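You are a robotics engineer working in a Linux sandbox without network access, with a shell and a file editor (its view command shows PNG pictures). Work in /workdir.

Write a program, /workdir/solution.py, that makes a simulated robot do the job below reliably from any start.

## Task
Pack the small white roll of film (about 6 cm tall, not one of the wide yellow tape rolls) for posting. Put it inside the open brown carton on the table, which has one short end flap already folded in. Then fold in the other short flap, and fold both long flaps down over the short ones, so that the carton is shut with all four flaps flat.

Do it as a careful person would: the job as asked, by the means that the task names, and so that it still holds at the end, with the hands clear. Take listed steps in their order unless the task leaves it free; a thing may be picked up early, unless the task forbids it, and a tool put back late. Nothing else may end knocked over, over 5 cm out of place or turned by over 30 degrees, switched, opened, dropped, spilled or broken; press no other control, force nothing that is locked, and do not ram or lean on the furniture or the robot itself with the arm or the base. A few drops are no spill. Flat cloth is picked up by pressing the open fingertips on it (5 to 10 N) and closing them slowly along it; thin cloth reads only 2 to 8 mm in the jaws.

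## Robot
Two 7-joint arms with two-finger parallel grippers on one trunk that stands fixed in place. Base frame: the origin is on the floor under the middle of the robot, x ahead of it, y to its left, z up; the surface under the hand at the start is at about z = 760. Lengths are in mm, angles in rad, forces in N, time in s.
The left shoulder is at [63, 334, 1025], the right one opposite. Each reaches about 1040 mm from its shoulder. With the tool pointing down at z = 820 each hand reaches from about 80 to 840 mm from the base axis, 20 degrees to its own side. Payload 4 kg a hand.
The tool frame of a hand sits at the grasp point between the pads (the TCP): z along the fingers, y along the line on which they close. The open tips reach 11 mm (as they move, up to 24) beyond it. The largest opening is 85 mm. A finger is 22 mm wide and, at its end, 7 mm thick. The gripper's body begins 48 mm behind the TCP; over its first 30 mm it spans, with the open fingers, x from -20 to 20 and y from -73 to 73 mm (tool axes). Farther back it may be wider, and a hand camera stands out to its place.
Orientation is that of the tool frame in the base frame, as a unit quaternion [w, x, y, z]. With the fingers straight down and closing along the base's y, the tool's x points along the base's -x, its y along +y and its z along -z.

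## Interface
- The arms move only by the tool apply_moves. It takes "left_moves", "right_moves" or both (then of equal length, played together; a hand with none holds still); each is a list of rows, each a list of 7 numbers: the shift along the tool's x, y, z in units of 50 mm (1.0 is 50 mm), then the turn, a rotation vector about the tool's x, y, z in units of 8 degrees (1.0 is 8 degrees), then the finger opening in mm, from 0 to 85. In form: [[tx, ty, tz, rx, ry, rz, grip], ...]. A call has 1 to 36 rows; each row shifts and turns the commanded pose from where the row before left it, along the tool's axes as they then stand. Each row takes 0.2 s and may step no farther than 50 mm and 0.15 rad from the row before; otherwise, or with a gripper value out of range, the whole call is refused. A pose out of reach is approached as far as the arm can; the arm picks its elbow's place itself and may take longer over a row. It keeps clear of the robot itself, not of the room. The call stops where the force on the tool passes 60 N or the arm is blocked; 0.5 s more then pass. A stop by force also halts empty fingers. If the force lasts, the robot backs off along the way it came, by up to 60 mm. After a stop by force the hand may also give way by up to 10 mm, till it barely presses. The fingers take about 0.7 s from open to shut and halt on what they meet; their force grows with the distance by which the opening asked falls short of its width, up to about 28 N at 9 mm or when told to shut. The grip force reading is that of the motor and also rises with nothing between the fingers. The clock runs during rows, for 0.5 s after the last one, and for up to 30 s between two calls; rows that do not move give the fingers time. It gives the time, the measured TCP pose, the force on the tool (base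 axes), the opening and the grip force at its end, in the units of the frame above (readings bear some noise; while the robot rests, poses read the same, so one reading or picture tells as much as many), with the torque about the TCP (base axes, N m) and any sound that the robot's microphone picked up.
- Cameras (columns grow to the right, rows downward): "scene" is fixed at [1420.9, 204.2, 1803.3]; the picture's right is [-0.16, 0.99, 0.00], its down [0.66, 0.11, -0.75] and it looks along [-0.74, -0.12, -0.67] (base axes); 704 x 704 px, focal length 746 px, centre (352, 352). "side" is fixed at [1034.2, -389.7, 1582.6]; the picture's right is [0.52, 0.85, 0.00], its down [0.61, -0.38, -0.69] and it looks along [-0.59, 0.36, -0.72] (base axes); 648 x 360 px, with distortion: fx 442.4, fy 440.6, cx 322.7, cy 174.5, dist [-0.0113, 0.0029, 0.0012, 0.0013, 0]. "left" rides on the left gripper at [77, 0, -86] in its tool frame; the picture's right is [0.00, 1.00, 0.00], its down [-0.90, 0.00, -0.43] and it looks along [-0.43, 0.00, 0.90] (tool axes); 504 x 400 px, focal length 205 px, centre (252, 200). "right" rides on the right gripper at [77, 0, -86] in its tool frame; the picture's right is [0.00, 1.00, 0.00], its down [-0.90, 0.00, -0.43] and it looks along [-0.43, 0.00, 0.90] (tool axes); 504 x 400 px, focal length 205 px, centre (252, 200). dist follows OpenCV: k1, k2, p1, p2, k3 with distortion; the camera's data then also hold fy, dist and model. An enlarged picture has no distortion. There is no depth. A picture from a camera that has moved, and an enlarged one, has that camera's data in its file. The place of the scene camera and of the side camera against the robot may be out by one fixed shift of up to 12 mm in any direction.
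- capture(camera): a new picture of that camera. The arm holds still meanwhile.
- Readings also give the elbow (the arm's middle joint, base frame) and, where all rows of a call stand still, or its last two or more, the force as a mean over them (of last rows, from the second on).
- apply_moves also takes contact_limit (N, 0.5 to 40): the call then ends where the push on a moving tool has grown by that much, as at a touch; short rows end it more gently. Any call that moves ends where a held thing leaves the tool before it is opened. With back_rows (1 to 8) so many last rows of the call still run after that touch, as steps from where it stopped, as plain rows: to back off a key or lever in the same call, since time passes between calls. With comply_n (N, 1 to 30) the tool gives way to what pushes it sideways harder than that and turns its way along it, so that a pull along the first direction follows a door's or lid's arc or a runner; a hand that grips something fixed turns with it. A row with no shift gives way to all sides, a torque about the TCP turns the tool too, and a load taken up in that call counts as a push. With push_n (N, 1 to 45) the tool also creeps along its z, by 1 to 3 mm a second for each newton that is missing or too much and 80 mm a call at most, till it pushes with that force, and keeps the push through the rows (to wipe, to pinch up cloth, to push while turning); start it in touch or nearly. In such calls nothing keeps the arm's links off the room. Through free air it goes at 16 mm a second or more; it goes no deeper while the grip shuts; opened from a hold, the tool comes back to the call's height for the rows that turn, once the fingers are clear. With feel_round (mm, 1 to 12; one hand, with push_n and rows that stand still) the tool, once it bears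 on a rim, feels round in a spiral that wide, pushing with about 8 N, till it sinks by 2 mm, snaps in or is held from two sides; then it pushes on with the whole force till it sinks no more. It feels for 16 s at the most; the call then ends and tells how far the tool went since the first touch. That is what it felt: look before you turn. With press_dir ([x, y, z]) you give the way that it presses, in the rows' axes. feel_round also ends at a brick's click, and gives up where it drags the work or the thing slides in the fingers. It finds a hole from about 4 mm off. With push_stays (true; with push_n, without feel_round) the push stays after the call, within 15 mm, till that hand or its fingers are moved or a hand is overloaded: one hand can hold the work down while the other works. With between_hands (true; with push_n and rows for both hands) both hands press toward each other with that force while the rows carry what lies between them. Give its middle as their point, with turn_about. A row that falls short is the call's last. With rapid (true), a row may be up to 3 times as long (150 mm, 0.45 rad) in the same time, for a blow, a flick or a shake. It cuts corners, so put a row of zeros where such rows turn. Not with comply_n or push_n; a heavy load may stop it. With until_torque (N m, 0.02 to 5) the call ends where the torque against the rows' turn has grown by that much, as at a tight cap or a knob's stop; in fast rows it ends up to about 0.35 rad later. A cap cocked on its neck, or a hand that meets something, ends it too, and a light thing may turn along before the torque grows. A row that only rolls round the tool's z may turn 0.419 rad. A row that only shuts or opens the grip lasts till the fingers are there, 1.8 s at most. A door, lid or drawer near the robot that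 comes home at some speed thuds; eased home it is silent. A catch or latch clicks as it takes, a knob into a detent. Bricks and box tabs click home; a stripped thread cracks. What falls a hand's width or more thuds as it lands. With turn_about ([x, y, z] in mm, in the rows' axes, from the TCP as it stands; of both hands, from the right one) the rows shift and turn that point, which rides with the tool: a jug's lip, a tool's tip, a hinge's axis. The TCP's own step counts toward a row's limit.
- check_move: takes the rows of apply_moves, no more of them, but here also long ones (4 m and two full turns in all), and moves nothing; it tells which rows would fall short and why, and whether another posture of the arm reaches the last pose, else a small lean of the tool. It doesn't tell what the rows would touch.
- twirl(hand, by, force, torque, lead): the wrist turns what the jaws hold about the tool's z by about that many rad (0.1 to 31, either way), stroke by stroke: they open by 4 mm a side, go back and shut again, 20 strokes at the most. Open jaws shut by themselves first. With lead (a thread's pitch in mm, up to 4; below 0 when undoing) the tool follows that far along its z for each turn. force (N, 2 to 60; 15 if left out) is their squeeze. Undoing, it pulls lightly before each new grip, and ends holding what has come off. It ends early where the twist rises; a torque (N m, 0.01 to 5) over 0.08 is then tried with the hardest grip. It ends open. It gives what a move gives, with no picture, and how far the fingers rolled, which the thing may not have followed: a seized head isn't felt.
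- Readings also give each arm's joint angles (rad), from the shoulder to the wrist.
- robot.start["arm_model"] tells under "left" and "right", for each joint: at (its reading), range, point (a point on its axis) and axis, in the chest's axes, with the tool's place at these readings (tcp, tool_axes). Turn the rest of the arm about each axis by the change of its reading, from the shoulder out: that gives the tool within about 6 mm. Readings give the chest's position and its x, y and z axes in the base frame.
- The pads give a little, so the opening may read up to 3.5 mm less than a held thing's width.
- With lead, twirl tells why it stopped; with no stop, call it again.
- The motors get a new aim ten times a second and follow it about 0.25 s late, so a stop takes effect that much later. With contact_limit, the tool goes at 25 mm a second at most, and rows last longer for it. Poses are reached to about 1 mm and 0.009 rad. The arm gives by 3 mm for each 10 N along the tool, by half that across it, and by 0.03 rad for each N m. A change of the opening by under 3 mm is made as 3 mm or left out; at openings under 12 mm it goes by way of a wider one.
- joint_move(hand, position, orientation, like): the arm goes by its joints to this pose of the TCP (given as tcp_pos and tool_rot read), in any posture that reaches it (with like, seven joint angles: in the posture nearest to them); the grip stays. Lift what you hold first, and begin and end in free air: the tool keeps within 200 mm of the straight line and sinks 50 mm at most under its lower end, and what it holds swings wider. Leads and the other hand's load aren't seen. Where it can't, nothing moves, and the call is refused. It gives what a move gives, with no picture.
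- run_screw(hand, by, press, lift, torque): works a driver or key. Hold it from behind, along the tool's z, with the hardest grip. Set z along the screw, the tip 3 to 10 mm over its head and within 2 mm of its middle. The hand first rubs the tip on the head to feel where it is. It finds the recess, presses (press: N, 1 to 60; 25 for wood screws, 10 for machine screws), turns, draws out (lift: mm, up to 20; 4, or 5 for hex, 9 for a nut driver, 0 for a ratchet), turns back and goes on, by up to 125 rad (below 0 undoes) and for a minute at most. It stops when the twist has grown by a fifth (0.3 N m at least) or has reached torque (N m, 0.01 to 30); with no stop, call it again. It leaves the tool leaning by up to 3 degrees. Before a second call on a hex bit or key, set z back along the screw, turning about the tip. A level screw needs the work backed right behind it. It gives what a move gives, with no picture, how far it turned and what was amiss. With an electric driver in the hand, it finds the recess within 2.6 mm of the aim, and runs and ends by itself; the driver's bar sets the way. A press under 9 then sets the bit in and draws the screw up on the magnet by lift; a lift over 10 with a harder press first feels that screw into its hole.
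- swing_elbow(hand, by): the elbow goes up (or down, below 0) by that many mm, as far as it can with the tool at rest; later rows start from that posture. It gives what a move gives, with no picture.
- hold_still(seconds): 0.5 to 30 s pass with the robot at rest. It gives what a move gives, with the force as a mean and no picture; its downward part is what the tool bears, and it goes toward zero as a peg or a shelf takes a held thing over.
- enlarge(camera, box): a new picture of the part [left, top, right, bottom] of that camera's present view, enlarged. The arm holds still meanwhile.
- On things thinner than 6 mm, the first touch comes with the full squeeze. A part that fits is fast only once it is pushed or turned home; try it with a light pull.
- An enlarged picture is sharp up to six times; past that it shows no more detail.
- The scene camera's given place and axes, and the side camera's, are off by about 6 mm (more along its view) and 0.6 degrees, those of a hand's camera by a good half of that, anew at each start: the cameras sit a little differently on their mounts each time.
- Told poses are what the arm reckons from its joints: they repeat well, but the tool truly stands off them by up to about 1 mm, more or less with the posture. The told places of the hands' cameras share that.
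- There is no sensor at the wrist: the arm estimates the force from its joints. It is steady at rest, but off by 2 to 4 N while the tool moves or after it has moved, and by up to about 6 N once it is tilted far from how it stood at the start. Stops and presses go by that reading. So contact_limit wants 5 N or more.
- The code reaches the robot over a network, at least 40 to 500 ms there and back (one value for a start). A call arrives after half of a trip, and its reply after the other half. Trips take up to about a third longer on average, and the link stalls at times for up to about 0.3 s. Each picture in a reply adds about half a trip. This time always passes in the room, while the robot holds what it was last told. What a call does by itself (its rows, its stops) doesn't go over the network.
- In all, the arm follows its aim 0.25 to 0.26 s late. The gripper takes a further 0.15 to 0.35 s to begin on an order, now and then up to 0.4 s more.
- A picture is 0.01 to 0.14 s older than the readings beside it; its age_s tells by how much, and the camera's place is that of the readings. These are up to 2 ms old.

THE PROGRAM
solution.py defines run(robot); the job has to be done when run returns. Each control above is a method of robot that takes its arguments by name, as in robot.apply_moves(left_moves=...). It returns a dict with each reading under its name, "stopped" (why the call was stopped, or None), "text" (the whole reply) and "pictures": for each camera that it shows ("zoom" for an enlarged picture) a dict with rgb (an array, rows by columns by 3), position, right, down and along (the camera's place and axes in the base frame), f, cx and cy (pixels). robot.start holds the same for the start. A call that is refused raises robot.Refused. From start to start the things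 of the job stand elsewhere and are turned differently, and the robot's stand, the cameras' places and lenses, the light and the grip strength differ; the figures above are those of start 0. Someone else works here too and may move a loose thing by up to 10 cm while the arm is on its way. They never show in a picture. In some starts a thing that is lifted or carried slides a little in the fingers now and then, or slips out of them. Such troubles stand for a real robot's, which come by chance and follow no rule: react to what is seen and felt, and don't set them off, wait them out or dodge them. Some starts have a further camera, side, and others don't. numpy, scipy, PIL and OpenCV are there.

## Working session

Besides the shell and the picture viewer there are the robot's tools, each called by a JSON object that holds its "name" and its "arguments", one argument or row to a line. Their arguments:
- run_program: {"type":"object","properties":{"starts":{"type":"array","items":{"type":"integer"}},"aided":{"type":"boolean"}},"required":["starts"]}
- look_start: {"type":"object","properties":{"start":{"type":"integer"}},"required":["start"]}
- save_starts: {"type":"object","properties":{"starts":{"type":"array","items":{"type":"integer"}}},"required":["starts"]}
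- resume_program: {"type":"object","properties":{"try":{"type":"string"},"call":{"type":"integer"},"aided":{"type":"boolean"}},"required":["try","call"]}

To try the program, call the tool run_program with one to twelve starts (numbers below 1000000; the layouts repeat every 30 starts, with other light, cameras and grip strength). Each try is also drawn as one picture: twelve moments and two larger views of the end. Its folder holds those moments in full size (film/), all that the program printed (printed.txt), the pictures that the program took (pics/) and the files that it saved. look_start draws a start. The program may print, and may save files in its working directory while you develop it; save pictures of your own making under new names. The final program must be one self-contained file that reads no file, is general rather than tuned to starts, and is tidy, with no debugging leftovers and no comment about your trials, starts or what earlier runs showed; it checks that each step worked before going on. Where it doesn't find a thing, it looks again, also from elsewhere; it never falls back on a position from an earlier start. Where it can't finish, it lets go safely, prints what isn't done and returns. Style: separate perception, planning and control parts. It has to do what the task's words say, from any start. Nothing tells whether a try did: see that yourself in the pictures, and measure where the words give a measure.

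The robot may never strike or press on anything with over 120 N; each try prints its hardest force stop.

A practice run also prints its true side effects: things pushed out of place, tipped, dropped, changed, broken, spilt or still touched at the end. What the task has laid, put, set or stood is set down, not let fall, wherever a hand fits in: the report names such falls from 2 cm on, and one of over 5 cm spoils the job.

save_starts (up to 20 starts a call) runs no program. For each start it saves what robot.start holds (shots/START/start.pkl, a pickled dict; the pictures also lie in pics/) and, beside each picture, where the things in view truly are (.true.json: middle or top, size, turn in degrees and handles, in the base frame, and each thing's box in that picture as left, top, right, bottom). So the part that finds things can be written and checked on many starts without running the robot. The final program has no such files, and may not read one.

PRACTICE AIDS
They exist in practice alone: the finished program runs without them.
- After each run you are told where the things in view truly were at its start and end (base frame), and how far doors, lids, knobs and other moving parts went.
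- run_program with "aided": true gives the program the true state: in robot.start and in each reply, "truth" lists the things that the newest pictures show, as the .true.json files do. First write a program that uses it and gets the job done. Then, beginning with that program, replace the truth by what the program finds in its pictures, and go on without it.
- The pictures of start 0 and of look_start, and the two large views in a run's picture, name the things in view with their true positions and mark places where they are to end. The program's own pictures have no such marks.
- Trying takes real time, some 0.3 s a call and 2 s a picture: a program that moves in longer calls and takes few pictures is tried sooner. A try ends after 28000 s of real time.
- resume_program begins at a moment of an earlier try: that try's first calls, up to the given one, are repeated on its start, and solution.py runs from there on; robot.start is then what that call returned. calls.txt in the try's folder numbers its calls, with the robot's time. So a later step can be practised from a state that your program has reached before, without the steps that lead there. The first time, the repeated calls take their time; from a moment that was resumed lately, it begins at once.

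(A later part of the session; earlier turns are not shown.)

```bash
cd /workdir/runs; cut -c1-210 009_start10/log.txt | sed 's/^      /  /; s/apply //' | head -150
```

```text
  1 joint 8.3 right [283.5, -611.4, 1179.8] w 85.0 0.2 F [0.3, 1.7, 0.3] ([828.0, 215.0, 792.0], 0)  
  2 joint 17.0 left [284.2, 612.1, 1180.3] w 85.0 0.0 F [0.8, -1.0, -0.5] ([828.0, 215.0, 792.0], 0)  
  3 pic scene 4 ([828.0, 215.0, 792.0], 0, -90.0)
  4 pic side 5 ([828.0, 215.0, 792.0], 0, -90.0)
  5 joint 21.4 right [437.5, -349.6, 1147.7] w 85.0 0.0 F [-1.9, -1.3, 3.1] ([828.0, 215.0, 792.0], 0)  
  6 pic right 6 ([828.0, 215.0, 792.0], 0, -90.0)
measure_carton -> Carton(500,-360,267,[-90.   6.   6.   5.]) (1.4s)
measure_carton -> None (2.0s)
  7 joint 26.3 right [282.8, -612.4, 1179.5] w 85.0 0.1 F [0.1, -0.2, 1.7] ([828.0, 215.0, 792.0], 0)  
  8 pic scene 7 ([828.0, 215.0, 792.0], 0, -90.0)
  9 pic side 8 ([828.0, 215.0, 792.0], 0, -90.0)
search_roll -> [[0.79, Roll[817.8 228.8 791. ]S], [0.52, Roll[776.  265.2 788.7]L141], [0.40, Roll[651.8 -61.  788.7]L88], [0.36, Roll[568.8 -56.2 788.7]L88]] (3.2s)
search_roll -> [[0.76, Roll[823.4 223.7 791. ]S], [0.37, Roll[313.7 198.5 788.7]L94], [0.35, Roll[954.6  87.6 788.7]L90], [0.34, Roll[367.4 -60.  788.7]L43]] (5.3s)
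  10 joint 39.5 left [767.4, 234.7, 1079.3] w 85.0 0.1 F [0.5, -0.5, -0.5] ([828.0, 215.0, 792.0], 0)  
  11 41.0 left [767.7, 237.1, 1006.9] w 85.0 0.0 F [1.4, -0.2, 0.2] ([828.0, 215.0, 792.0], 0)  
  12 pic left 9 ([828.0, 215.0, 792.0], 0, -90.0)
search_roll -> [[0.78, Roll[825.9 216.2 791. ]S], [0.48, Roll[826.2 215.9 829. ]S], [0.40, Roll[880.  249.7 788.7]L-2], [0.34, Roll[837.7 158.1 826.7]L-4]] (1.0s)
  13 44.4 left [775.6, 391.7, 1006.0] w 85.0 0.0 F [0.6, -0.4, -0.3] ([828.0, 215.0, 792.0], 0)  
  14 pic left 10 ([828.0, 215.0, 792.0], 0, -90.0)
best_of_pair -> [0.77, Roll[825.6 216.2 793.9]S] (0.6s)
inspect -> [0.77, Roll[825.6 216.2 793.9]S] (1.7s)
find_roll -> Roll[825.6 216.2 793.9]S (10.3s)
  15 47.4 left [775.7, 392.1, 1073.3] w 85.0 0.1 F [0.8, 0.3, 0.8] ([828.0, 215.0, 792.0], 0)  
  16 joint 51.2 left [283.0, 611.9, 1180.3] w 85.0 0.1 F [1.4, -0.2, 0.6] ([828.0, 215.0, 792.0], 0)  
  17 joint 55.3 right [555.3, -63.1, 1085.8] w 85.0 0.0 F [-1.5, -0.4, 0.9] ([828.0, 215.0, 792.0], 0)  
  18 pic right 11 ([828.0, 215.0, 792.0], 0, -90.0)
bare_spots -> [[525. -70. 760.], [ 805. -270.  760.], [ 880. -280.  760.], [ 835. -265.  760.]] (0.1s)
choose_grasp -> [left, Pose[826. 216. 807.]lean24, [525. -70. 760.]] (0.7s)
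  19 joint 60.6 right [283.5, -612.0, 1179.9] w 85.0 0.1 F [0.7, -0.4, 1.3] ([828.0, 215.0, 792.0], 0)  
  20 joint 64.1 left [672.0, 238.5, 1076.2] w 85.0 0.1 F [1.0, 0.6, 0.6] ([828.0, 215.0, 792.0], 0)  
  21 66.3 left [826.6, 215.9, 977.2] w 85.0 0.0 F [0.2, 0.1, -0.1] ([828.0, 215.0, 792.0], 0)  
  22 67.7 left [826.1, 216.0, 977.2] w 85.0 0.1 F [1.2, -0.5, 0.3] ([828.0, 215.0, 792.0], 0)  
  23 pic left 12 ([828.0, 215.0, 792.0], 0, -90.0)
track_roll -> Roll[825.3 216.2 793.9]S (0.1s)
  24 69.9 left [825.2, 216.3, 873.8] w 85.0 0.0 F [1.3, -0.7, 1.4] ([828.0, 215.0, 792.0], 0)  
  25 pic left 13 ([828.0, 215.0, 792.0], 0, -90.0)
track_roll -> Roll[825.3 215.6 793.5]S (0.2s)
  26 71.4 left [825.4, 215.6, 861.6] w 85.0 0.1 F [1.1, -0.1, 0.1] ([828.0, 215.0, 792.0], 0)  
  27 74.4 left [824.7, 215.4, 805.9] w 85.0 0.0 F [0.6, -1.1, 0.1] ([828.0, 215.0, 792.0], 0)  
  28 pic left 14 ([828.0, 215.0, 792.0], 0, -90.0)
track_roll -> Roll[825.8 215.2 793.5]S (0.1s)
  29 77.0 left [824.9, 215.6, 806.6] w 57.3 44.4 F [0.8, -1.3, 0.4] ([828.0, 215.0, 792.0], 0)  
take -> Roll[825.3 215.6 792. ]S (0.5s)
carrying_height -> 906.60 (0.0s)
  30 78.9 left [825.0, 215.2, 906.0] w 57.3 45.2 F [0.7, -0.3, -1.3] ([828.0, 214.0, 891.0], 0)  
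  31 83.5 left [525.1, -69.6, 907.6] w 57.3 45.2 F [1.3, 0.6, 0.2] ([528.0, -71.0, 893.0], 0)  
  32 84.9 left [524.1, -70.0, 859.6] w 57.3 44.1 F [1.0, -0.2, 0.7] ([527.0, -71.0, 845.0], 1)  
  33 89.5 left [524.5, -71.1, 814.2] w 57.3 44.5 F [1.9, 1.0, 0.6] ([527.0, -72.0, 799.0], 0) stopped in row 19 (left hand): the force on the tool changed by as muc 
  34 91.2 left [524.5, -71.2, 814.2] w 57.3 44.6 F [0.9, -0.3, 1.4] ([527.0, -72.0, 799.0], 0) stopped in row 4 (left hand): the force on the tool changed by as much 
  35 92.6 left [524.5, -71.2, 814.2] w 57.3 44.7 F [0.6, -0.1, 1.0] ([527.0, -72.0, 799.0], 0)  
  36 94.5 left [524.5, -71.2, 814.3] w 76.4 0.0 F [0.9, -0.4, 0.8] ([527.0, -72.0, 799.0], 0)  
  37 96.3 left [524.3, -70.6, 883.8] w 76.4 0.0 F [0.9, 1.1, 0.0] ([527.0, -72.0, 799.0], 0)  
set_down -> True (0.0s)
deliver -> True (0.0s)
  38 98.5 left [522.9, -70.3, 1080.7] w 76.4 0.0 F [1.9, 0.3, -0.7] ([527.0, -72.0, 799.0], 0)  
  39 joint 104.1 left [283.4, 612.3, 1180.2] w 76.4 0.1 F [1.1, -0.3, -0.8] ([527.0, -72.0, 799.0], 0)  
  40 joint 108.0 right [480.9, -94.5, 1079.9] w 85.0 0.1 F [-1.0, -1.2, -0.6] ([527.0, -72.0, 799.0], 0)  
  41 109.4 right [479.2, -96.3, 1006.3] w 85.0 0.1 F [-2.0, 0.1, 2.2] ([527.0, -72.0, 799.0], 0)  
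  42 pic right 15 ([527.0, -72.0, 799.0], 0, -97.0)
search_roll -> [[0.69, Roll[530.7 -76.7 791. ]S], [0.53, Roll[526.6 -75.6 829. ]S], [0.41, Roll[528.1 -76.1 866. ]S], [0.37, Roll[522.4 -67.7 863.7]L104]] (2.2s)
  43 114.0 right [421.1, 56.0, 1006.2] w 85.0 0.0 F [-2.4, -0.3, -0.6] ([527.0, -72.0, 799.0], 0)  
  44 pic right 16 ([527.0, -72.0, 799.0], 0, -97.0)
best_of_pair -> [0.70, Roll[529.8 -77.9 797.4]S] (0.6s)
inspect -> [0.70, Roll[529.8 -77.9 797.4]S] (2.9s)
find_roll -> Roll[529.8 -77.9 797.4]S (2.9s)
choose_grasp -> [right, Pose[530. -78. 807.]lean0, None] (0.3s)
  45 116.7 right [420.7, 55.2, 1080.2] w 85.0 0.0 F [0.5, 0.6, -2.2] ([527.0, -72.0, 799.0], 0)  
  46 joint 118.9 right [529.8, -78.1, 1079.9] w 85.0 0.1 F [-1.5, 0.9, 1.0] ([527.0, -72.0, 799.0], 0)  
  47 120.5 right [530.1, -77.7, 977.6] w 85.0 0.0 F [-0.8, -1.0, 1.1] ([527.0, -72.0, 799.0], 0)  
  48 121.9 right [529.9, -77.9, 977.6] w 85.0 0.0 F [0.2, -1.1, -0.2] ([527.0, -72.0, 799.0], 0)  
  49 pic right 17 ([527.0, -72.0, 799.0], 0, -97.0)
track_roll -> Roll[529.4 -77.3 797.4]S (0.1s)
  50 124.0 right [529.2, -77.4, 871.6] w 85.0 0.0 F [0.4, 0.8, 1.0] ([527.0, -72.0, 799.0], 0)  
  51 pic right 18 ([527.0, -72.0, 799.0], 0, -97.0)
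track_roll -> Roll[528.6 -76.7 796.5]S (0.2s)
  52 125.7 right [528.8, -76.3, 862.9] w 85.0 0.0 F [-0.4, 0.4, 1.5] ([527.0, -72.0, 799.0], 0)  
  53 128.9 right [528.8, -76.2, 805.4] w 85.0 0.2 F [-0.7, 2.2, -0.1] ([527.0, -72.0, 799.0], 0)  
  54 pic right 19 ([527.0, -72.0, 799.0], 0, -97.0)
track_roll -> Roll[527.3 -75.9 796.5]S (0.2s)
  55 131.5 right [528.9, -76.3, 806.5] w 57.3 45.2 F [-0.8, 1.3, 1.6] ([529.0, -76.0, 799.0], 0)  
take -> Roll[528.6 -76.7 792. ]S (0.6s)
carrying_height -> 1046.50 (0.0s)
  56 134.8 right [528.5, -74.6, 1045.3] w 57.3 45.1 F [-1.1, 0.8, -1.5] ([529.0, -75.0, 1038.0], 0)  
  57 138.8 right [504.4, -306.1, 1047.3] w 57.3 45.2 F [-1.1, -0.6, -0.1] ([505.0, -306.0, 1040.0], 0)  
  58 pic right 20 ([505.0, -306.0, 1040.0], 0, 163.0)
carton_moved -> False (0.1s)
  59 141.9 right [504.2, -305.2, 866.5] w 57.3 45.1 F [-0.7, 0.8, -0.1] ([505.0, -305.0, 859.0], 0)  
  60 147.2 right [505.0, -305.5, 804.1] w 57.3 44.9 F [-1.1, 0.5, 1.8] ([505.0, -305.0, 797.0], 0) stopped in row 22 (right hand): the force on the tool changed by as mu 
  61 148.8 right [504.8, -305.6, 804.1] w 57.3 44.8 F [-1.0, 1.1, 1.5] ([505.0, -305.0, 797.0], 0) stopped in row 4 (right hand): the force on the tool changed by as muc 
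  62 150.1 right [504.9, -305.6, 804.1] w 57.3 44.9 F [-0.8, 1.2, 1.1] ([505.0, -305.0, 797.0], 0)  
  63 152.1 right [504.9, -305.6, 804.1] w 76.4 0.1 F [-0.6, 0.9, 0.9] ([505.0, -305.0, 797.0], 0)  
  64 153.9 right [504.8, -304.9, 874.5] w 76.4 0.0 F [-0.8, -0.1, 1.5] ([505.0, -305.0, 797.0], 0)  
set_down -> True (0.0s)
deliver -> True (0.5s)
  65 156.2 right [504.8, -305.8, 1080.5] w 76.4 0.0 F [1.0, 1.8, -1.3] ([505.0, -305.0, 797.0], 0)  
  66 joint 160.6 right [454.2, -307.4, 1080.3] w 76.4 0.0 F [-0.7, -1.8, -0.9] ([505.0, -305.0, 797.0], 0)  
  67 162.0 right [454.6, -307.6, 1005.2] w 76.4 0.0 F [-0.3, -0.4, 2.9] ([505.0, -305.0, 797.0], 0)  
  68 163.8 right [454.4, -307.5, 1005.6] w 85.0 0.0 F [-0.3, -0.5, 2.4] ([505.0, -305.0, 797.0], 0)  
  69 pic right 21 ([505.0, -305.0, 797.0], 0, 162.0)
search_roll -> [[0.74, Roll[ 505.8 -310.9  791. ]S], [0.45, Roll[ 507.6 -308.7  829. ]S]] (0.4s)
  70 166.6 right [336.1, -193.8, 1006.0] w 85.0 0.1 F [-1.3, 1.4, 1.2] ([505.0, -305.0, 797.0], 0)  
  71 pic right 22 ([505.0, -305.0, 797.0], 0, 162.0)
best_of_pair -> [0.61, Roll[ 505.7 -311.3  798.8]S] (0.2s)
inspect -> [0.61, Roll[ 505.7 -311.3  798.8]S] (0.6s)
find_roll -> Roll[ 505.7 -311.3  798.8]S (0.6s)
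  72 168.8 right [336.1, -194.4, 1080.6] w 85.0 0.0 F [-1.5, -0.5, -0.2] ([505.0, -305.0, 797.0], 0)  
  73 joint 173.2 right [283.3, -612.3, 1180.0] w 85.0 0.0 F [-0.2, 0.7, 1.7] ([505.0, -305.0, 797.0], 0)  
  74 pic scene 23 ([505.0, -305.0, 797.0], 0, 162.0)
  75 pic side 24 ([505.0, -305.0, 797.0], 0, 162.0)
  76 joint 177.0 right [450.1, -356.4, 1147.6] w 85.0 0.1 F [-0.4, -0.2, 1.3] ([505.0, -305.0, 797.0], 0)  
  77 pic right 25 ([505.0, -305.0, 797.0], 0, 162.0)
measure_carton -> Carton(500,-360,266,[-90.   6.   6.   5.]) (2.1s)
measure_carton -> None (2.2s)
plan_fold -> [Pose[ 514. -136.  958.]lean0, Pose[ 511. -186.  958.]lean0, Pose[ 510. -201.  959.]lean0, Pose[ 509. -216.  958.]lean0] (0.0s)
  78 182.0 right [450.0, -356.8, 1147.8] w 0.0 33.9 F [-0.4, -0.2, 1.2] ([505.0, -305.0, 797.0], 0)  
  79 joint 184.7 right [514.3, -135.6, 1079.7] w 0.0 34.0 F [0.4, -2.9, 1.9] ([505.0, -305.0, 797.0], 0)  
  80 pic right 26 ([505.0, -305.0, 797.0], 0, 162.0)
carton_moved -> False (0.1s)
  81 191.1 right [514.2, -136.1, 957.2] w 0.0 34.3 F [-1.1, 0.5, 1.0] ([505.0, -305.0, 797.0], 0)  
  82 199.0 right [504.5, -289.5, 904.2] w 0.0 34.4 F [-2.1, -2.0, 1.3] ([505.0, -305.0, 797.0], 0)  
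  83 201.4 right [503.7, -299.0, 866.6] w 0.0 34.2 F [-0.4, 0.8, 1.7] ([505.0, -305.0, 797.0], 0)  
  84 203.9 right [504.2, -299.1, 857.4] w 0.0 35.4 F [-2.1, 0.9, 0.9] ([505.0, -305.0, 797.0], 0) stopped in row 9 (right hand): the force on the tool changed by as muc ['heard: thud']
  85 205.4 right [504.2, -299.1, 857.4] w 0.0 34.9 F [-1.3, 0.5, 0.0] ([505.0, -305.0, 797.0], 0) stopped in row 4 (right hand): the force on the tool changed by as muc 
fold -> None (0.2s)
  86 208.0 right [503.3, -299.5, 1079.7] w 0.0 34.6 F [-1.2, 0.6, 0.2] ([505.0, -305.0, 797.0], 0)  
  87 joint 211.5 right [283.8, -611.7, 1179.6] w 0.0 34.5 F [-2.3, -0.6, 3.8] ([505.0, -305.0, 797.0], 0)  
  88 pic scene 27 ([505.0, -305.0, 797.0], 0, 162.0)
  89 pic side 28 ([505.0, -305.0, 797.0], 0, 162.0)
  90 joint 215.1 right [450.0, -356.4, 1147.7] w 0.0 33.4 F [-0.3, -0.7, 0.6] ([505.0, -305.0, 797.0], 0)  
  91 217.5 right [449.9, -356.8, 1148.0] w 85.0 0.1 F [-0.4, -0.1, 1.8] ([505.0, -305.0, 797.0], 0)  
  92 pic right 29 ([505.0, -305.0, 797.0], 0, 162.0)
measure_carton -> Carton(500,-363,266,[-90. -90.   6.   5.]) (2.2s)
measure_carton -> None (2.3s)
plan_fold -> [Pose[ 676. -374.  963.]lean8, Pose[ 641. -372.  963.]lean8, Pose[ 627. -371.  964.]lean8, Pose[ 612. -370.  963.]lean8] (0.0s)
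  93 222.6 right [449.9, -356.8, 1148.0] w 0.0 32.7 F [-0.3, -0.1, 2.2] ([505.0, -305.0, 797.0], 0)  
  94 joint 225.5 right [676.1, -374.2, 1079.9] w 0.0 33.4 F [0.0, 0.6, -0.1] ([505.0, -305.0, 797.0], 0)  
  95 pic right 30 ([505.0, -305.0, 797.0], 0, 162.0)
carton_moved -> False (0.1s)
  96 231.7 right [675.5, -374.4, 963.6] w 0.0 33.2 F [-0.9, 1.8, 1.5] ([505.0, -305.0, 797.0], 0)  
  97 239.7 right [531.0, -363.8, 892.3] w 0.0 33.3 F [0.0, 0.5, 0.4] ([505.0, -305.0, 797.0], 0)  
  98 241.2 right [526.8, -363.5, 872.8] w 0.0 33.4 F [-0.5, -0.7, 0.9] ([505.0, -305.0, 797.0], 0)  
  99 243.8 right [527.7, -363.9, 863.3] w 0.0 34.6 F [-1.0, 0.4, 1.6] ([505.0, -305.0, 797.0], 0) stopped in row 9 (right hand): the force on the tool changed by as muc ['heard: thud']
  100 245.3 right [527.6, -363.9, 863.3] w 0.0 34.8 F [-0.9, 0.6, 1.8] ([505.0, -305.0, 797.0], 0) stopped in row 4 (right hand): the force on the tool changed by as muc 
fold -> None (0.2s)
  101 247.7 right [526.7, -363.8, 1079.5] w 0.0 33.2 F [-0.2, -1.0, 1.8] ([505.0, -305.0, 797.0], 0)  
  102 joint 250.8 right [283.8, -611.7, 1180.2] w 0.0 33.3 F [-0.1, -0.2, 1.8] ([505.0, -305.0, 797.0], 0)  
  103 pic scene 31 ([505.0, -305.0, 797.0], 0, 162.0)
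  104 pic side 32 ([505.0, -305.0, 797.0], 0, 162.0)
  105 joint 254.4 right [449.8, -358.1, 1147.6] w 0.0 33.3 F [0.3, 1.3, 0.6] ([505.0, -305.0, 797.0], 0)  
  106 256.7 right [449.9, -359.0, 1147.8] w 84.6 0.1 F [-0.5, 1.2, 0.8] ([505.0, -305.0, 797.0], 0)  
```

{"name": "run_program", "arguments": {
  "starts": [7,11,25,26,27,29,33,36,44,47],
  "aided": true
}}

```text
start 7: the program ran to its end; ended at 397 s after 189 calls; force stops 0; side effects: none; picture: runs/010_start7/film.png
truly, at the start (base frame, mm): white film roll middle [878.0, 215.0, 792.0], turned -90.0 degrees; mailer carton middle [715.0, -527.0, 796.0], turned -52.0 degrees; mailer carton left flap middle [617.0, -401.0, 893.0], turned to 7.0 degrees (shut -90.0, open 60.0); mailer carton front flap middle [614.0, -606.0, 897.0], turned to 6.0 degrees (shut -90.0, open 60.0); mailer carton back flap middle [814.0, -449.0, 898.0], turned to 4.0 degrees (shut -90.0, open 60.0)
truly, at the end (base frame, mm): white film roll middle [661.0, -464.0, 797.0], turned -178.0 degrees; mailer carton middle [715.0, -527.0, 796.0], turned -52.0 degrees; mailer carton left flap middle [659.0, -455.0, 832.0], turned to -90.0 degrees (shut -90.0, open 60.0); mailer carton front flap middle [614.0, -606.0, 897.0], turned to 6.1 degrees (shut -90.0, open 60.0); mailer carton back flap middle [815.0, -450.0, 898.0], turned to 4.0 degrees (shut -90.0, open 60.0)
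truly, parts that move: mailer carton left flap turns from -90 (shut) to 60 (open) degrees: 7 at the start, -90 to 7 on the way, -90 at the end; mailer carton front flap turns from -90 (shut) to 60 (open) degrees: 6 at the start, 6 to 6.1 on the way, 6.1 at the end; mailer carton back flap turns from -90 (shut) to 60 (open) degrees: 4 at the start, 4 to 4 on the way, 4 at the end; mailer carton right flap turns from -90 (shut) to 60 (open) degrees: -90 at the start, -90 to -90 on the way, -90 at the end; stapler arm turns from 0 (shut) to 9 (open) degrees: -0 at the start, -0 to -0 on the way, -0 at the end
Stopped: the flaps did not stay flat. Not done: fold the first long flap; fold the second long flap.

start 11: the program ran to its end; ended at 381 s after 199 calls; force stops 0; side effects: none; picture: runs/010_start11/film.png
truly, at the start (base frame, mm): white film roll middle [828.0, 265.0, 792.0], turned -90.0 degrees; mailer carton middle [508.0, -500.0, 796.0], turned 94.0 degrees; mailer carton left flap middle [519.0, -659.0, 893.0], turned to 7.0 degrees (shut -90.0, open 60.0); mailer carton front flap middle [636.0, -491.0, 897.0], turned to 6.0 degrees (shut -90.0, open 60.0); mailer carton back flap middle [382.0, -508.0, 898.0], turned to 4.0 degrees (shut -90.0, open 60.0); mailer carton right flap middle [502.0, -409.0, 832.0], turned to -90.0 degrees (shut -90.0, open 60.0); dispatch pad middle [520.0, -20.0, 764.0], turned -94.0 degrees; amber parcel tape middle [468.0, 179.0, 782.0], turned -90.0 degrees; shipping label middle [655.0, -35.0, 761.0], its own corners [[614.0, -98.0, 761.0], [690.0, -102.0, 761.0], [696.0, 28.0, 761.0], [620.0, 32.0, 761.0]], 100% lying open
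truly, at the end (base frame, mm): white film roll middle [514.0, -559.0, 797.0], turned -48.0 degrees; mailer carton middle [508.0, -500.0, 796.0], turned 94.0 degrees; mailer carton left flap middle [514.0, -591.0, 832.0], turned to -90.0 degrees (shut -90.0, open 60.0); mailer carton front flap middle [570.0, -496.0, 837.0], turned to -90.0 degrees (shut -90.0, open 60.0); mailer carton back flap middle [447.0, -504.0, 837.0], turned to -90.0 degrees (shut -90.0, open 60.0)
truly, parts that move: mailer carton left flap turns from -90 (shut) to 60 (open) degrees: 7 at the start, -90 to 7 on the way, -90 at the end; mailer carton front flap turns from -90 (shut) to 60 (open) degrees: 6 at the start, -90 to 6.1 on the way, -90 at the end; mailer carton back flap turns from -90 (shut) to 60 (open) degrees: 4 at the start, -90 to 4 on the way, -90 at the end; mailer carton right flap turns from -90 (shut) to 60 (open) degrees: -90 at the start, -90 to -90 on the way, -90 at the end
The roll is packed and the carton is shut.

start 25: the program ran to its end; ended at 299 s after 123 calls; force stops 0; side effects: none; picture: runs/010_start25/film.png
truly, at the start (base frame, mm): white film roll middle [778.0, 315.0, 792.0], turned -90.0 degrees; mailer carton middle [650.0, -279.0, 796.0], turned -65.0 degrees; mailer carton left flap middle [584.0, -134.0, 893.0], turned to 7.0 degrees (shut -90.0, open 60.0); mailer carton front flap middle [533.0, -333.0, 897.0], turned to 6.0 degrees (shut -90.0, open 60.0); mailer carton back flap middle [765.0, -227.0, 898.0], turned to 4.0 degrees (shut -90.0, open 60.0); dispatch pad middle [470.0, 30.0, 764.0], turned -94.0 degrees; shipping label middle [605.0, 15.0, 761.0], its own corners [[564.0, -48.0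, 761.0], [640.0, -52.0, 761.0], [646.0, 78.0, 761.0], [570.0, 82.0, 761.0]], 100% lying open; mat grip pack middle [563.0, 201.0, 776.0], turned -93.0 degrees; black divider board middle [572.0, 297.0, 835.0], turned -112.0 degrees; mat grip pack middle [559.0, 201.0, 768.0], turned -93.0 degrees; mat grip pack middle [561.0, 246.0, 776.0], turned -93.0 degrees; amber parcel tape middle [418.0, 229.0, 782.0], turned -90.0 degrees; mat grip pack middle [569.0, 245.0, 768.0], turned -93.0 degrees; black grip box middle [597.0, 267.0, 797.0], turned -93.0 degrees; orange crayon marker middle [659.0, 256.0, 774.0], turned 177.0 degrees; mat grip pack middle [571.0, 290.0, 776.0], turned -93.0 degrees
truly, at the end (base frame, mm): white film roll middle [625.0, -225.0, 797.0], turned 153.0 degrees; mailer carton middle [650.0, -279.0, 796.0], turned -65.0 degrees; mailer carton left flap middle [612.0, -196.0, 832.0], turned to -90.0 degrees (shut -90.0, open 60.0); mailer carton front flap middle [594.0, -305.0, 837.0], turned to -90.0 degrees (shut -90.0, open 60.0); mailer carton back flap middle [706.0, -254.0, 837.0], turned to -90.0 degrees (shut -90.0, open 60.0)
truly, parts that move: mailer carton left flap turns from -90 (shut) to 60 (open) degrees: 7 at the start, -90 to 7 on the way, -90 at the end; mailer carton front flap turns from -90 (shut) to 60 (open) degrees: 6 at the start, -90 to 6.1 on the way, -90 at the end; mailer carton back flap turns from -90 (shut) to 60 (open) degrees: 4 at the start, -90 to 4 on the way, -90 at the end; mailer carton right flap turns from -90 (shut) to 60 (open) degrees: -90 at the start, -90 to -90 on the way, -90 at the end; stapler arm turns from 0 (shut) to 9 (open) degrees: -0 at the start, -0 to -0 on the way, -0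 at the end
The roll is packed and the carton is shut.

start 26: the program ran to its end; ended at 273 s after 124 calls; force stops 0; side effects: none; picture: runs/010_start26/film.png
truly, at the start (base frame, mm): white film roll middle [828.0, 265.0, 792.0], turned -90.0 degrees; mailer carton middle [575.0, -351.0, 796.0], turned 172.0 degrees; mailer carton left flap middle [733.0, -374.0, 893.0], turned to 7.0 degrees (shut -90.0, open 60.0); mailer carton front flap middle [593.0, -224.0, 897.0], turned to 6.0 degrees (shut -90.0, open 60.0); mailer carton back flap middle [557.0, -476.0, 898.0], turned to 4.0 degrees (shut -90.0, open 60.0); dispatch pad middle [520.0, -20.0, 764.0], turned -94.0 degrees; shipping label middle [655.0, -35.0, 761.0], its own corners [[614.0, -98.0, 761.0], [690.0, -102.0, 761.0], [696.0, 28.0, 761.0], [620.0, 32.0, 761.0]], 100% lying open; mat grip pack middle [613.0, 151.0, 776.0], turned -93.0 degrees; amber parcel tape middle [468.0, 179.0, 782.0], turned -90.0 degrees; black divider board middle [622.0, 247.0, 835.0], turned -112.0 degrees; mat grip pack middle [611.0, 196.0, 776.0], turned -93.0 degrees; mat grip pack middle [619.0, 195.0, 768.0], turned -93.0 degrees; mailer carton right flap middle [485.0, -338.0, 832.0], turned to -90.0 degrees (shut -90.0, open 60.0); black grip box middle [647.0, 217.0, 797.0], turned -93.0 degrees; mat grip pack middle [621.0, 240.0, 776.0], turned -93.0 degrees; mat grip pack middle [617.0, 240.0, 768.0], turned -93.0 degrees
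truly, at the end (base frame, mm): white film roll middle [614.0, -361.0, 797.0], turned -132.0 degrees; mailer carton middle [575.0, -351.0, 796.0], turned 172.0 degrees; mailer carton left flap middle [665.0, -364.0, 832.0], turned to -90.0 degrees (shut -90.0, open 60.0); mailer carton front flap middle [584.0, -290.0, 837.0], turned to -90.0 degrees (shut -90.0, open 60.0); mailer carton back flap middle [566.0, -412.0, 837.0], turned to -90.0 degrees (shut -90.0, open 60.0)
truly, parts that move: mailer carton left flap turns from -90 (shut) to 60 (open) degrees: 7 at the start, -90 to 7 on the way, -90 at the end; mailer carton front flap turns from -90 (shut) to 60 (open) degrees: 6 at the start, -90 to 6.1 on the way, -90 at the end; mailer carton back flap turns from -90 (shut) to 60 (open) degrees: 4 at the start, -90 to 4 on the way, -90 at the end; mailer carton right flap turns from -90 (shut) to 60 (open) degrees: -90 at the start, -90 to -90 on the way, -90 at the end; stapler arm turns from 0 (shut) to 9 (open) degrees: -0 at the start, -0 to -0 on the way, -0 at the end; parcel scale tare button slides from 0 (shut) to 2 (open) mm: -0 at the start, -0 to -0 on the way, -0 at the end
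The roll is packed and the carton is shut.

start 27: the program ran to its end; ended at 274 s after 124 calls; force stops 0; side effects: none; picture: runs/010_start27/film.png
truly, at the start (base frame, mm): white film roll middle [848.0, 246.0, 792.0], turned -179.0 degrees; mailer carton middle [587.0, -461.0, 796.0], turned 138.0 degrees; mailer carton left flap middle [706.0, -567.0, 893.0], turned to 7.0 degrees (shut -90.0, open 60.0); mailer carton front flap middle [673.0, -365.0, 897.0], turned to 6.0 degrees (shut -90.0, open 60.0); mailer carton back flap middle [503.0, -555.0, 898.0], turned to 4.0 degrees (shut -90.0, open 60.0); dispatch pad middle [520.0, -20.0, 764.0], turned -94.0 degrees; mailer carton right flap middle [519.0, -400.0, 832.0], turned to -90.0 degrees (shut -90.0, open 60.0); shipping label middle [655.0, -35.0, 761.0], its own corners [[614.0, -98.0, 761.0], [690.0, -102.0, 761.0], [696.0, 28.0, 761.0], [620.0, 32.0, 761.0]], 100% lying open; mat grip pack middle [613.0, 151.0, 776.0], turned -93.0 degrees; amber parcel tape middle [468.0, 179.0, 782.0], turned -90.0 degrees; black divider board middle [622.0, 247.0, 835.0], turned -111.0 degrees; mat grip pack middle [611.0, 196.0, 776.0], turned -93.0 degrees; mat grip pack middle [619.0, 195.0, 768.0], turned -93.0 degrees; black grip box middle [647.0, 217.0, 797.0], turned -93.0 degrees; mat grip pack middle [621.0, 240.0, 776.0], turned -93.0 degrees; mat grip pack middle [617.0, 240.0, 768.0], turned -93.0 degrees
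truly, at the end (base frame, mm): white film roll middle [592.0, -505.0, 797.0], turned 92.0 degrees; mailer carton middle [587.0, -461.0, 796.0], turned 138.0 degrees; mailer carton left flap middle [655.0, -522.0, 832.0], turned to -90.0 degrees (shut -90.0, open 60.0); mailer carton front flap middle [628.0, -415.0, 837.0], turned to -90.0 degrees (shut -90.0, open 60.0); mailer carton back flap middle [546.0, -507.0, 837.0], turned to -90.0 degrees (shut -90.0, open 60.0)
truly, parts that move: mailer carton left flap turns from -90 (shut) to 60 (open) degrees: 7 at the start, -90 to 7 on the way, -90 at the end; mailer carton front flap turns from -90 (shut) to 60 (open) degrees: 6 at the start, -90 to 6.1 on the way, -90 at the end; mailer carton back flap turns from -90 (shut) to 60 (open) degrees: 4 at the start, -90 to 4 on the way, -90 at the end; mailer carton right flap turns from -90 (shut) to 60 (open) degrees: -90 at the start, -90 to -90 on the way, -90 at the end; stapler arm turns from 0 (shut) to 9 (open) degrees: -0 at the start, -0 to -0 on the way, -0 at the end; parcel scale tare button slides from 0 (shut) to 2 (open) mm: -0 at the start, -0 to -0 on the way, -0 at the end
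The roll is packed and the carton is shut.

start 29: the program ran to its end; ended at 298 s after 123 calls; force stops 0; side effects: none; picture: runs/010_start29/film.png
truly, at the start (base frame, mm): white film roll middle [728.0, 365.0, 792.0], turned -90.0 degrees; mailer carton middle [516.0, -258.0, 796.0], turned -170.0 degrees; mailer carton left flap middle [673.0, -229.0, 893.0], turned to 7.0 degrees (shut -90.0, open 60.0); mailer carton front flap middle [493.0, -132.0, 897.0], turned to 6.0 degrees (shut -90.0, open 60.0); mailer carton back flap middle [539.0, -382.0, 898.0], turned to 4.0 degrees (shut -90.0, open 60.0); mailer carton right flap middle [426.0, -274.0, 832.0], turned to -90.0 degrees (shut -90.0, open 60.0); shipping label middle [555.0, 65.0, 761.0], its own corners [[514.0, 2.0, 761.0], [590.0, -2.0, 761.0], [596.0, 128.0, 761.0], [520.0, 132.0, 761.0]], 100% lying open; dispatch pad middle [420.0, 80.0, 764.0], turned -94.0 degrees; mat grip pack middle [513.0, 251.0, 776.0], turned -93.0 degrees; black divider board middle [522.0, 347.0, 835.0], turned -111.0 degrees; mat grip pack middle [511.0, 296.0, 776.0], turned -93.0 degrees; mat grip pack middle [519.0, 295.0, 768.0], turned -93.0 degrees; black grip box middle [547.0, 317.0, 797.0], turned -93.0 degrees; orange crayon marker middle [609.0, 306.0, 774.0], turned 177.0 degrees; amber parcel tape middle [368.0, 279.0, 782.0], turned -90.0 degrees; mat grip pack middle [521.0, 340.0, 776.0], turned -93.0 degrees
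truly, at the end (base frame, mm): white film roll middle [548.0, -244.0, 797.0], turned -131.0 degrees; mailer carton middle [516.0, -258.0, 796.0], turned -170.0 degrees; mailer carton left flap middle [606.0, -241.0, 832.0], turned to -90.0 degrees (shut -90.0, open 60.0); mailer carton front flap middle [505.0, -197.0, 837.0], turned to -90.0 degrees (shut -90.0, open 60.0); mailer carton back flap middle [527.0, -318.0, 837.0], turned to -90.0 degrees (shut -90.0, open 60.0)
truly, parts that move: mailer carton left flap turns from -90 (shut) to 60 (open) degrees: 7 at the start, -90 to 7 on the way, -90 at the end; mailer carton front flap turns from -90 (shut) to 60 (open) degrees: 6 at the start, -90 to 6.1 on the way, -90 at the end; mailer carton back flap turns from -90 (shut) to 60 (open) degrees: 4 at the start, -90 to 4 on the way, -90 at the end; mailer carton right flap turns from -90 (shut) to 60 (open) degrees: -90 at the start, -90 to -90 on the way, -90 at the end; stapler arm turns from 0 (shut) to 9 (open) degrees: -0 at the start, -0 to -0 on the way, -0 at the end; parcel scale tare button slides from 0 (shut) to 2 (open) mm: -0 at the start, -0 to -0 on the way, -0 at the end
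The roll is packed and the carton is shut.

start 33: the program ran to its end; ended at 282 s after 123 calls; force stops 0; side effects: none; picture: runs/010_start33/film.png
truly, at the start (base frame, mm): white film roll middle [778.0, 415.0, 792.0], turned -90.0 degrees; mailer carton middle [575.0, -383.0, 796.0], turned 132.0 degrees; mailer carton left flap middle [682.0, -501.0, 893.0], turned to 7.0 degrees (shut -90.0, open 60.0); mailer carton front flap middle [670.0, -297.0, 897.0], turned to 6.0 degrees (shut -90.0, open 60.0); mailer carton back flap middle [482.0, -468.0, 898.0], turned to 4.0 degrees (shut -90.0, open 60.0); mailer carton right flap middle [514.0, -316.0, 832.0], turned to -90.0 degrees (shut -90.0, open 60.0); black divider board middle [572.0, 397.0, 835.0], turned -111.0 degrees; yellow parcel tape middle [436.0, 434.0, 784.0], turned -90.0 degrees; amber parcel tape middle [418.0, 329.0, 782.0], turned -90.0 degrees; white ballpoint pen middle [482.0, 491.0, 766.0], turned -93.0 degrees; mat grip pack middle [569.0, 435.0, 776.0], turned -93.0 degrees; mat grip pack middle [571.0, 390.0, 776.0], turned -93.0 degrees; mat grip pack middle [561.0, 346.0, 776.0], turned -93.0 degrees; black grip box middle [597.0, 367.0, 797.0], turned -93.0 degrees; mat grip pack middle [563.0, 301.0, 776.0], turned -93.0 degrees
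truly, at the end (base frame, mm): white film roll middle [618.0, -389.0, 797.0], turned 150.0 degrees; mailer carton middle [575.0, -383.0, 796.0], turned 132.0 degrees; mailer carton left flap middle [636.0, -450.0, 832.0], turned to -90.0 degrees (shut -90.0, open 60.0); mailer carton front flap middle [621.0, -342.0, 837.0], turned to -90.0 degrees (shut -90.0, open 60.0); mailer carton back flap middle [530.0, -424.0, 837.0], turned to -90.0 degrees (shut -90.0, open 60.0)
truly, parts that move: mailer carton left flap turns from -90 (shut) to 60 (open) degrees: 7 at the start, -90 to 7 on the way, -90 at the end; mailer carton front flap turns from -90 (shut) to 60 (open) degrees: 6 at the start, -90 to 6.1 on the way, -90 at the end; mailer carton back flap turns from -90 (shut) to 60 (open) degrees: 4 at the start, -90 to 4 on the way, -90 at the end; mailer carton right flap turns from -90 (shut) to 60 (open) degrees: -90 at the start, -90 to -90 on the way, -90 at the end; top drawer unit drawer slides from 0 (shut) to 455 (open) mm: 0 at the start, 0 to 0 on the way, 0 at the end; stapler arm turns from 0 (shut) to 9 (open) degrees: -0 at the start, -0 to -0 on the way, -0 at the end; parcel scale tare button slides from 0 (shut) to 2 (open) mm: -0 at the start, -0 to -0 on the way, -0 at the end
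The roll is packed and the carton is shut.

start 36: the program ran to its end; ended at 288 s after 124 calls; force stops 0; side effects: none; picture: runs/010_start36/film.png
truly, at the start (base frame, mm): white film roll middle [828.0, 215.0, 792.0], turned -90.0 degrees; mailer carton middle [575.0, -354.0, 796.0], turned 165.0 degrees; mailer carton left flap middle [729.0, -396.0, 893.0], turned to 7.0 degrees (shut -90.0, open 60.0); mailer carton front flap middle [609.0, -230.0, 897.0], turned to 6.0 degrees (shut -90.0, open 60.0); mailer carton back flap middle [542.0, -476.0, 898.0], turned to 4.0 degrees (shut -90.0, open 60.0); dispatch pad middle [520.0, -70.0, 764.0], turned -94.0 degrees; mat grip pack middle [613.0, 101.0, 776.0], turned -93.0 degrees; shipping label middle [655.0, -85.0, 761.0], its own corners [[614.0, -148.0, 761.0], [690.0, -152.0, 761.0], [696.0, -22.0, 761.0], [620.0, -18.0, 761.0]], 100% lying open; mailer carton right flap middle [487.0, -330.0, 832.0], turned to -90.0 degrees (shut -90.0, open 60.0); mat grip pack middle [609.0, 101.0, 768.0], turned -93.0 degrees; amber parcel tape middle [468.0, 129.0, 782.0], turned -90.0 degrees; black divider board middle [622.0, 197.0, 835.0], turned -112.0 degrees; mat grip pack middle [611.0, 146.0, 776.0], turned -93.0 degrees; mat grip pack middle [619.0, 145.0, 768.0], turned -93.0 degrees; black grip box middle [647.0, 167.0, 797.0], turned -93.0 degrees; mat grip pack middle [621.0, 190.0, 776.0], turned -93.0 degrees
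truly, at the end (base frame, mm): white film roll middle [597.0, -386.0, 797.0], turned -133.0 degrees; mailer carton middle [575.0, -354.0, 796.0], turned 165.0 degrees; mailer carton left flap middle [663.0, -378.0, 832.0], turned to -90.0 degrees (shut -90.0, open 60.0); mailer carton front flap middle [591.0, -295.0, 837.0], turned to -90.0 degrees (shut -90.0, open 60.0); mailer carton back flap middle [559.0, -413.0, 837.0], turned to -90.0 degrees (shut -90.0, open 60.0)
truly, parts that move: mailer carton left flap turns from -90 (shut) to 60 (open) degrees: 7 at the start, -90 to 7 on the way, -90 at the end; mailer carton front flap turns from -90 (shut) to 60 (open) degrees: 6 at the start, -90 to 6.1 on the way, -90 at the end; mailer carton back flap turns from -90 (shut) to 60 (open) degrees: 4 at the start, -90 to 4 on the way, -90 at the end; mailer carton right flap turns from -90 (shut) to 60 (open) degrees: -90 at the start, -90 to -90 on the way, -90 at the end; stapler arm turns from 0 (shut) to 9 (open) degrees: -0 at the start, -0 to -0 on the way, -0 at the end; parcel scale tare button slides from 0 (shut) to 2 (open) mm: -0 at the start, -0 to -0 on the way, -0 at the end
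The roll is packed and the carton is shut.

start 44: the program ran to its end; ended at 289 s after 123 calls; force stops 0; side effects: none; picture: runs/010_start44/film.png
truly, at the start (base frame, mm): white film roll middle [828.0, 265.0, 792.0], turned -90.0 degrees; mailer carton middle [559.0, -505.0, 796.0], turned 26.0 degrees; mailer carton left flap middle [416.0, -575.0, 893.0], turned to 7.0 degrees (shut -90.0, open 60.0); mailer carton front flap middle [616.0, -620.0, 897.0], turned to 6.0 degrees (shut -90.0, open 60.0); mailer carton back flap middle [503.0, -392.0, 898.0], turned to 4.0 degrees (shut -90.0, open 60.0); mailer carton right flap middle [641.0, -465.0, 832.0], turned to -90.0 degrees (shut -90.0, open 60.0); dispatch pad middle [520.0, -20.0, 764.0], turned -94.0 degrees; amber parcel tape middle [468.0, 179.0, 782.0], turned -90.0 degrees; shipping label middle [655.0, -35.0, 761.0], its own corners [[614.0, -98.0, 761.0], [690.0, -102.0, 761.0], [696.0, 28.0, 761.0], [620.0, 32.0, 761.0]], 100% lying open; mat grip pack middle [613.0, 151.0, 776.0], turned -93.0 degrees; black divider board middle [622.0, 247.0, 835.0], turned -112.0 degrees
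truly, at the end (base frame, mm): white film roll middle [509.0, -533.0, 797.0], turned -111.0 degrees; mailer carton middle [559.0, -505.0, 796.0], turned 26.0 degrees; mailer carton left flap middle [477.0, -545.0, 832.0], turned to -90.0 degrees (shut -90.0, open 60.0); mailer carton front flap middle [586.0, -560.0, 837.0], turned to -90.0 degrees (shut -90.0, open 60.0); mailer carton back flap middle [532.0, -450.0, 837.0], turned to -90.0 degrees (shut -90.0, open 60.0)
truly, parts that move: mailer carton left flap turns from -90 (shut) to 60 (open) degrees: 7 at the start, -90 to 7 on the way, -90 at the end; mailer carton front flap turns from -90 (shut) to 60 (open) degrees: 6 at the start, -90 to 6.1 on the way, -90 at the end; mailer carton back flap turns from -90 (shut) to 60 (open) degrees: 4 at the start, -90 to 4 on the way, -90 at the end; mailer carton right flap turns from -90 (shut) to 60 (open) degrees: -90 at the start, -90 to -90 on the way, -90 at the end; stapler arm turns from 0 (shut) to 9 (open) degrees: -0 at the start, -0 to -0 on the way, -0 at the end
The roll is packed and the carton is shut.

start 47: the program ran to its end; ended at 329 s after 137 calls; force stops 0; side effects: none; picture: runs/010_start47/film.png
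truly, at the start (base frame, mm): white film roll middle [678.0, 415.0, 792.0], turned -90.0 degrees; mailer carton middle [535.0, -356.0, 796.0], turned -100.0 degrees; mailer carton left flap middle [564.0, -199.0, 893.0], turned to 7.0 degrees (shut -90.0, open 60.0); mailer carton front flap middle [409.0, -333.0, 897.0], turned to 6.0 degrees (shut -90.0, open 60.0); mailer carton back flap middle [659.0, -379.0, 898.0], turned to 4.0 degrees (shut -90.0, open 60.0); mailer carton right flap middle [519.0, -446.0, 832.0], turned to -90.0 degrees (shut -90.0, open 60.0); shipping label middle [505.0, 115.0, 761.0], its own corners [[464.0, 52.0, 761.0], [540.0, 48.0, 761.0], [546.0, 178.0, 761.0], [470.0, 182.0, 761.0]], 100% lying open; dispatch pad middle [370.0, 130.0, 764.0], turned -94.0 degrees
truly, at the end (base frame, mm): white film roll middle [541.0, -300.0, 797.0], turned 134.0 degrees; mailer carton middle [535.0, -356.0, 796.0], turned -100.0 degrees; mailer carton left flap middle [552.0, -266.0, 832.0], turned to -90.0 degrees (shut -90.0, open 60.0); mailer carton front flap middle [475.0, -345.0, 837.0], turned to -90.0 degrees (shut -90.0, open 60.0); mailer carton back flap middle [596.0, -367.0, 837.0], turned to -90.0 degrees (shut -90.0, open 60.0); yellow parcel tape middle [336.0, 434.0, 784.0], turned -90.0 degrees; white ballpoint pen middle [382.0, 491.0, 766.0], turned -93.0 degrees; black divider board middle [472.0, 397.0, 835.0], turned -111.0 degrees
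truly, parts that move: mailer carton left flap turns from -90 (shut) to 60 (open) degrees: 7 at the start, -90 to 7 on the way, -90 at the end; mailer carton front flap turns from -90 (shut) to 60 (open) degrees: 6 at the start, -90 to 6.1 on the way, -90 at the end; mailer carton back flap turns from -90 (shut) to 60 (open) degrees: 4 at the start, -90 to 4 on the way, -90 at the end; mailer carton right flap turns from -90 (shut) to 60 (open) degrees: -90 at the start, -90 to -90 on the way, -90 at the end; stapler arm turns from 0 (shut) to 9 (open) degrees: -0 at the start, -0 to -0 on the way, -0 at the end; parcel scale tare button slides from 0 (shut) to 2 (open) mm: -0 at the start, -0 to -0 on the way, -0 at the end
The roll is packed and the carton is shut.
```

```bash
cd /workdir/runs; f(){ sed 's/^      /  /; s/apply //; s/ F \[[^]]*\]//' $1 | cut -c1-170; }; echo == 7; f 010_start7/log.txt | grep -A14 -m2 '^plan_fold' | tail -17;  f 010_start7/log.txt | grep -E '^(carton_moved|take|deliver)' | tr '\n' ';'; for s in 11 47 27; do echo; echo == $s; f 010_start$s/log.txt | grep -E '^(inspect|choose|take|deliver|set_down|carton_moved -> True|put_back)|left the|heard' | grep -v 'force on the tool changed' | head -30; done; f 010_start27/log.txt | head -3; grep -m3 ' 0)' 010_start27/log.txt | cut -c1-120
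```

```text
== 7
  119 pic side 37 ([661.0, -464.0, 797.0], 0, -178.0)
--
plan_fold -> [Pose[ 862. -406.  958.]lean32, Pose[ 822. -437.  958.]lean32, Pose[ 811. -446.  960.]lean32, Pose[ 799. -455.  960.]lean32] (0.2s)
  123 271.1 right [665.0, -514.5, 1148.2] w 0.0 27.5 ([661.0, -464.0, 797.0], 0)  
  124 joint 272.9 right [862.3, -405.1, 1079.3] w 0.0 27.2 ([661.0, -464.0, 797.0], 0)  
  125 pic right 39 ([661.0, -464.0, 797.0], 0, -178.0)
carton_moved -> True (0.1s)
fold -> None (0.3s)
  126 joint 276.8 right [283.5, -611.7, 1180.0] w 0.0 26.9 ([661.0, -464.0, 797.0], 0)  
  127 pic scene 40 ([661.0, -464.0, 797.0], 0, -178.0)
  128 pic side 41 ([661.0, -464.0, 797.0], 0, -178.0)
  129 joint 281.1 right [666.6, -517.5, 1148.0] w 0.0 27.8 ([661.0, -464.0, 797.0], 0)  
  130 283.4 right [666.6, -517.4, 1148.1] w 85.3 0.1 ([661.0, -464.0, 797.0], 0)  
  131 pic right 42 ([661.0, -464.0, 797.0], 0, -178.0)
measure_carton -> Carton(715,-531,308,[-90. -90.   9.   4.]) (1.6s)
measure_carton -> None (1.7s)
plan_fold -> [Pose[ 862. -406.  958.]lean32, Pose[ 822. -436.  958.]lean32, Pose[ 811. -445.  960.]lean32, Pose[ 799. -454.  960.]lean32] (0.2s)
take -> Roll[879.  215.4 792. ]S (0.6s);deliver -> False (0.0s);take -> Roll[882.7 211.1 792. ]S (0.5s);deliver -> True (0.0s);take -> Roll[577.5 -61.9 792. ]S (0.5s);carton_moved -> False (0.1s);deliver -> True (0.3s);carton_moved -> False (0.1s);carton_moved -> True (0.1s);carton_moved -> True (0.1s);carton_moved -> True (0.1s);carton_moved -> True (0.1s);carton_moved -> True (0.2s);carton_moved -> True (0.1s);carton_moved -> True (0.1s);carton_moved -> True (0.1s);
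== 11
inspect -> [0.74, Roll[826.  268.3 792. ]S] (1.8s)
choose_grasp -> [left, Pose[826. 268. 807.]lean24, [ 645. -145.  760.]] (0.5s)
take -> Roll[825.7 267.9 792. ]S (0.5s)
set_down -> True (0.0s)
deliver -> True (0.0s)
inspect -> [0.70, Roll[ 650.  -147.3  788.6]S] (2.5s)
choose_grasp -> [right, Pose[ 650. -147.  807.]lean0, None] (0.2s)
take -> Roll[ 647.7 -147.6  792. ]S (0.5s)
  57 121.5 right [590.7, -324.8, 1046.4] w 40.6 0.0 ([601.0, -293.0, 800.0], 0) stopped in row 9 (right hand): the held thing left the tool; the comma ['heard: thud']
deliver -> False (0.4s)
inspect -> [0.70, Roll[ 602.5 -293.1  788.3]S] (2.2s)
choose_grasp -> [right, Pose[ 602. -293.  807.]lean40, None] (0.6s)
take -> Roll[ 603.3 -294.9  792. ]S (0.6s)
  82 158.4 right [603.4, -293.8, 901.8] w 40.2 0.1 ([607.0, -296.0, 791.0], 0) stopped in row 5 (right hand): the held thing left the tool; the comma 
deliver -> False (0.2s)
inspect -> [0.73, Roll[ 609.1 -296.   788.7]S] (2.0s)
choose_grasp -> [right, Pose[ 609. -296.  807.]lean32, None] (0.5s)
take -> Roll[ 607.  -298.6  792. ]S (0.5s)
  107 198.9 right [607.1, -298.3, 895.8] w 40.6 0.0 ([584.0, -300.0, 791.0], 0) stopped in row 5 (right hand): the held thing left the tool; the comma 
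deliver -> False (0.2s)
inspect -> [0.73, Roll[ 586.1 -300.1  789.6]S] (2.3s)
choose_grasp -> [right, Pose[ 586. -300.  807.]lean16, None] (0.7s)
take -> Roll[ 585.1 -302.5  792. ]S (0.5s)
set_down -> True (0.0s)
deliver -> True (0.5s)
inspect -> [0.80, Roll[ 516.1 -559.9  795.8]S] (0.5s)

== 47
inspect -> [0.78, Roll[675.4 414.8 792.7]S] (1.8s)
choose_grasp -> [left, Pose[675. 415. 807.]lean8, [590. -55. 760.]] (0.5s)
take -> Roll[675.3 414.5 792. ]S (0.5s)
set_down -> True (0.0s)
deliver -> True (0.0s)
inspect -> [0.72, Roll[589.5 -55.5 791.8]S] (2.9s)
choose_grasp -> [right, Pose[589. -56. 807.]lean0, None] (0.4s)
take -> None (0.4s)
inspect -> [0.66, Roll[664.6 -99.6 790.7]S] (2.5s)
choose_grasp -> [right, Pose[ 665. -100.  807.]lean0, None] (0.4s)
take -> Roll[664.1 -99.8 792. ]S (0.7s)
set_down -> True (0.0s)
deliver -> True (0.6s)
inspect -> [0.59, Roll[ 538.7 -297.9  798.9]S] (0.4s)

== 27
inspect -> [0.74, Roll[846.9 242.2 794.6]S] (1.7s)
choose_grasp -> [left, Pose[847. 242. 807.]lean24, [ 645. -145.  760.]] (0.6s)
take -> Roll[846.1 242.  792. ]S (0.6s)
set_down -> True (0.0s)
deliver -> True (0.0s)
inspect -> [0.70, Roll[ 644.3 -147.2  780.8]S] (2.8s)
choose_grasp -> [right, Pose[ 644. -147.  807.]lean0, None] (0.3s)
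take -> Roll[ 640.1 -148.4  792. ]S (0.4s)
set_down -> True (0.0s)
deliver -> True (0.5s)
inspect -> [0.74, Roll[ 589.8 -505.1  788.1]S] (0.6s)
  1 joint 8.4 right [283.9, -612.3, 1180.1] w 85.3 0.0 ([848.0, 246.0, 792.0], 0)  
  2 9.2 left [543.8, -5.5, 1079.5] w 85.3 0.1 ([848.0, 246.0, 792.0], 0)  
  3 joint 17.1 left [283.3, 611.7, 1180.1] w 85.3 0.1 ([848.0, 246.0, 792.0], 0)  
      1 joint 8.4 right [283.9, -612.3, 1180.1] w 85.3 0.0 F [-1.5, -1.5, -0.1] ([848.0, 246.0, 792.0], 0)  
      2 apply 9.2 left [543.8, -5.5, 1079.5] w 85.3 0.1 F [-0.1, -2.1, -1.5] ([848.0, 246.0, 792.0], 0)  
      3 joint 17.1 left [283.3, 611.7, 1180.1] w 85.3 0.1 F [-0.5, -1.1, -0.8] ([848.0, 246.0, 792.0], 0)  
```

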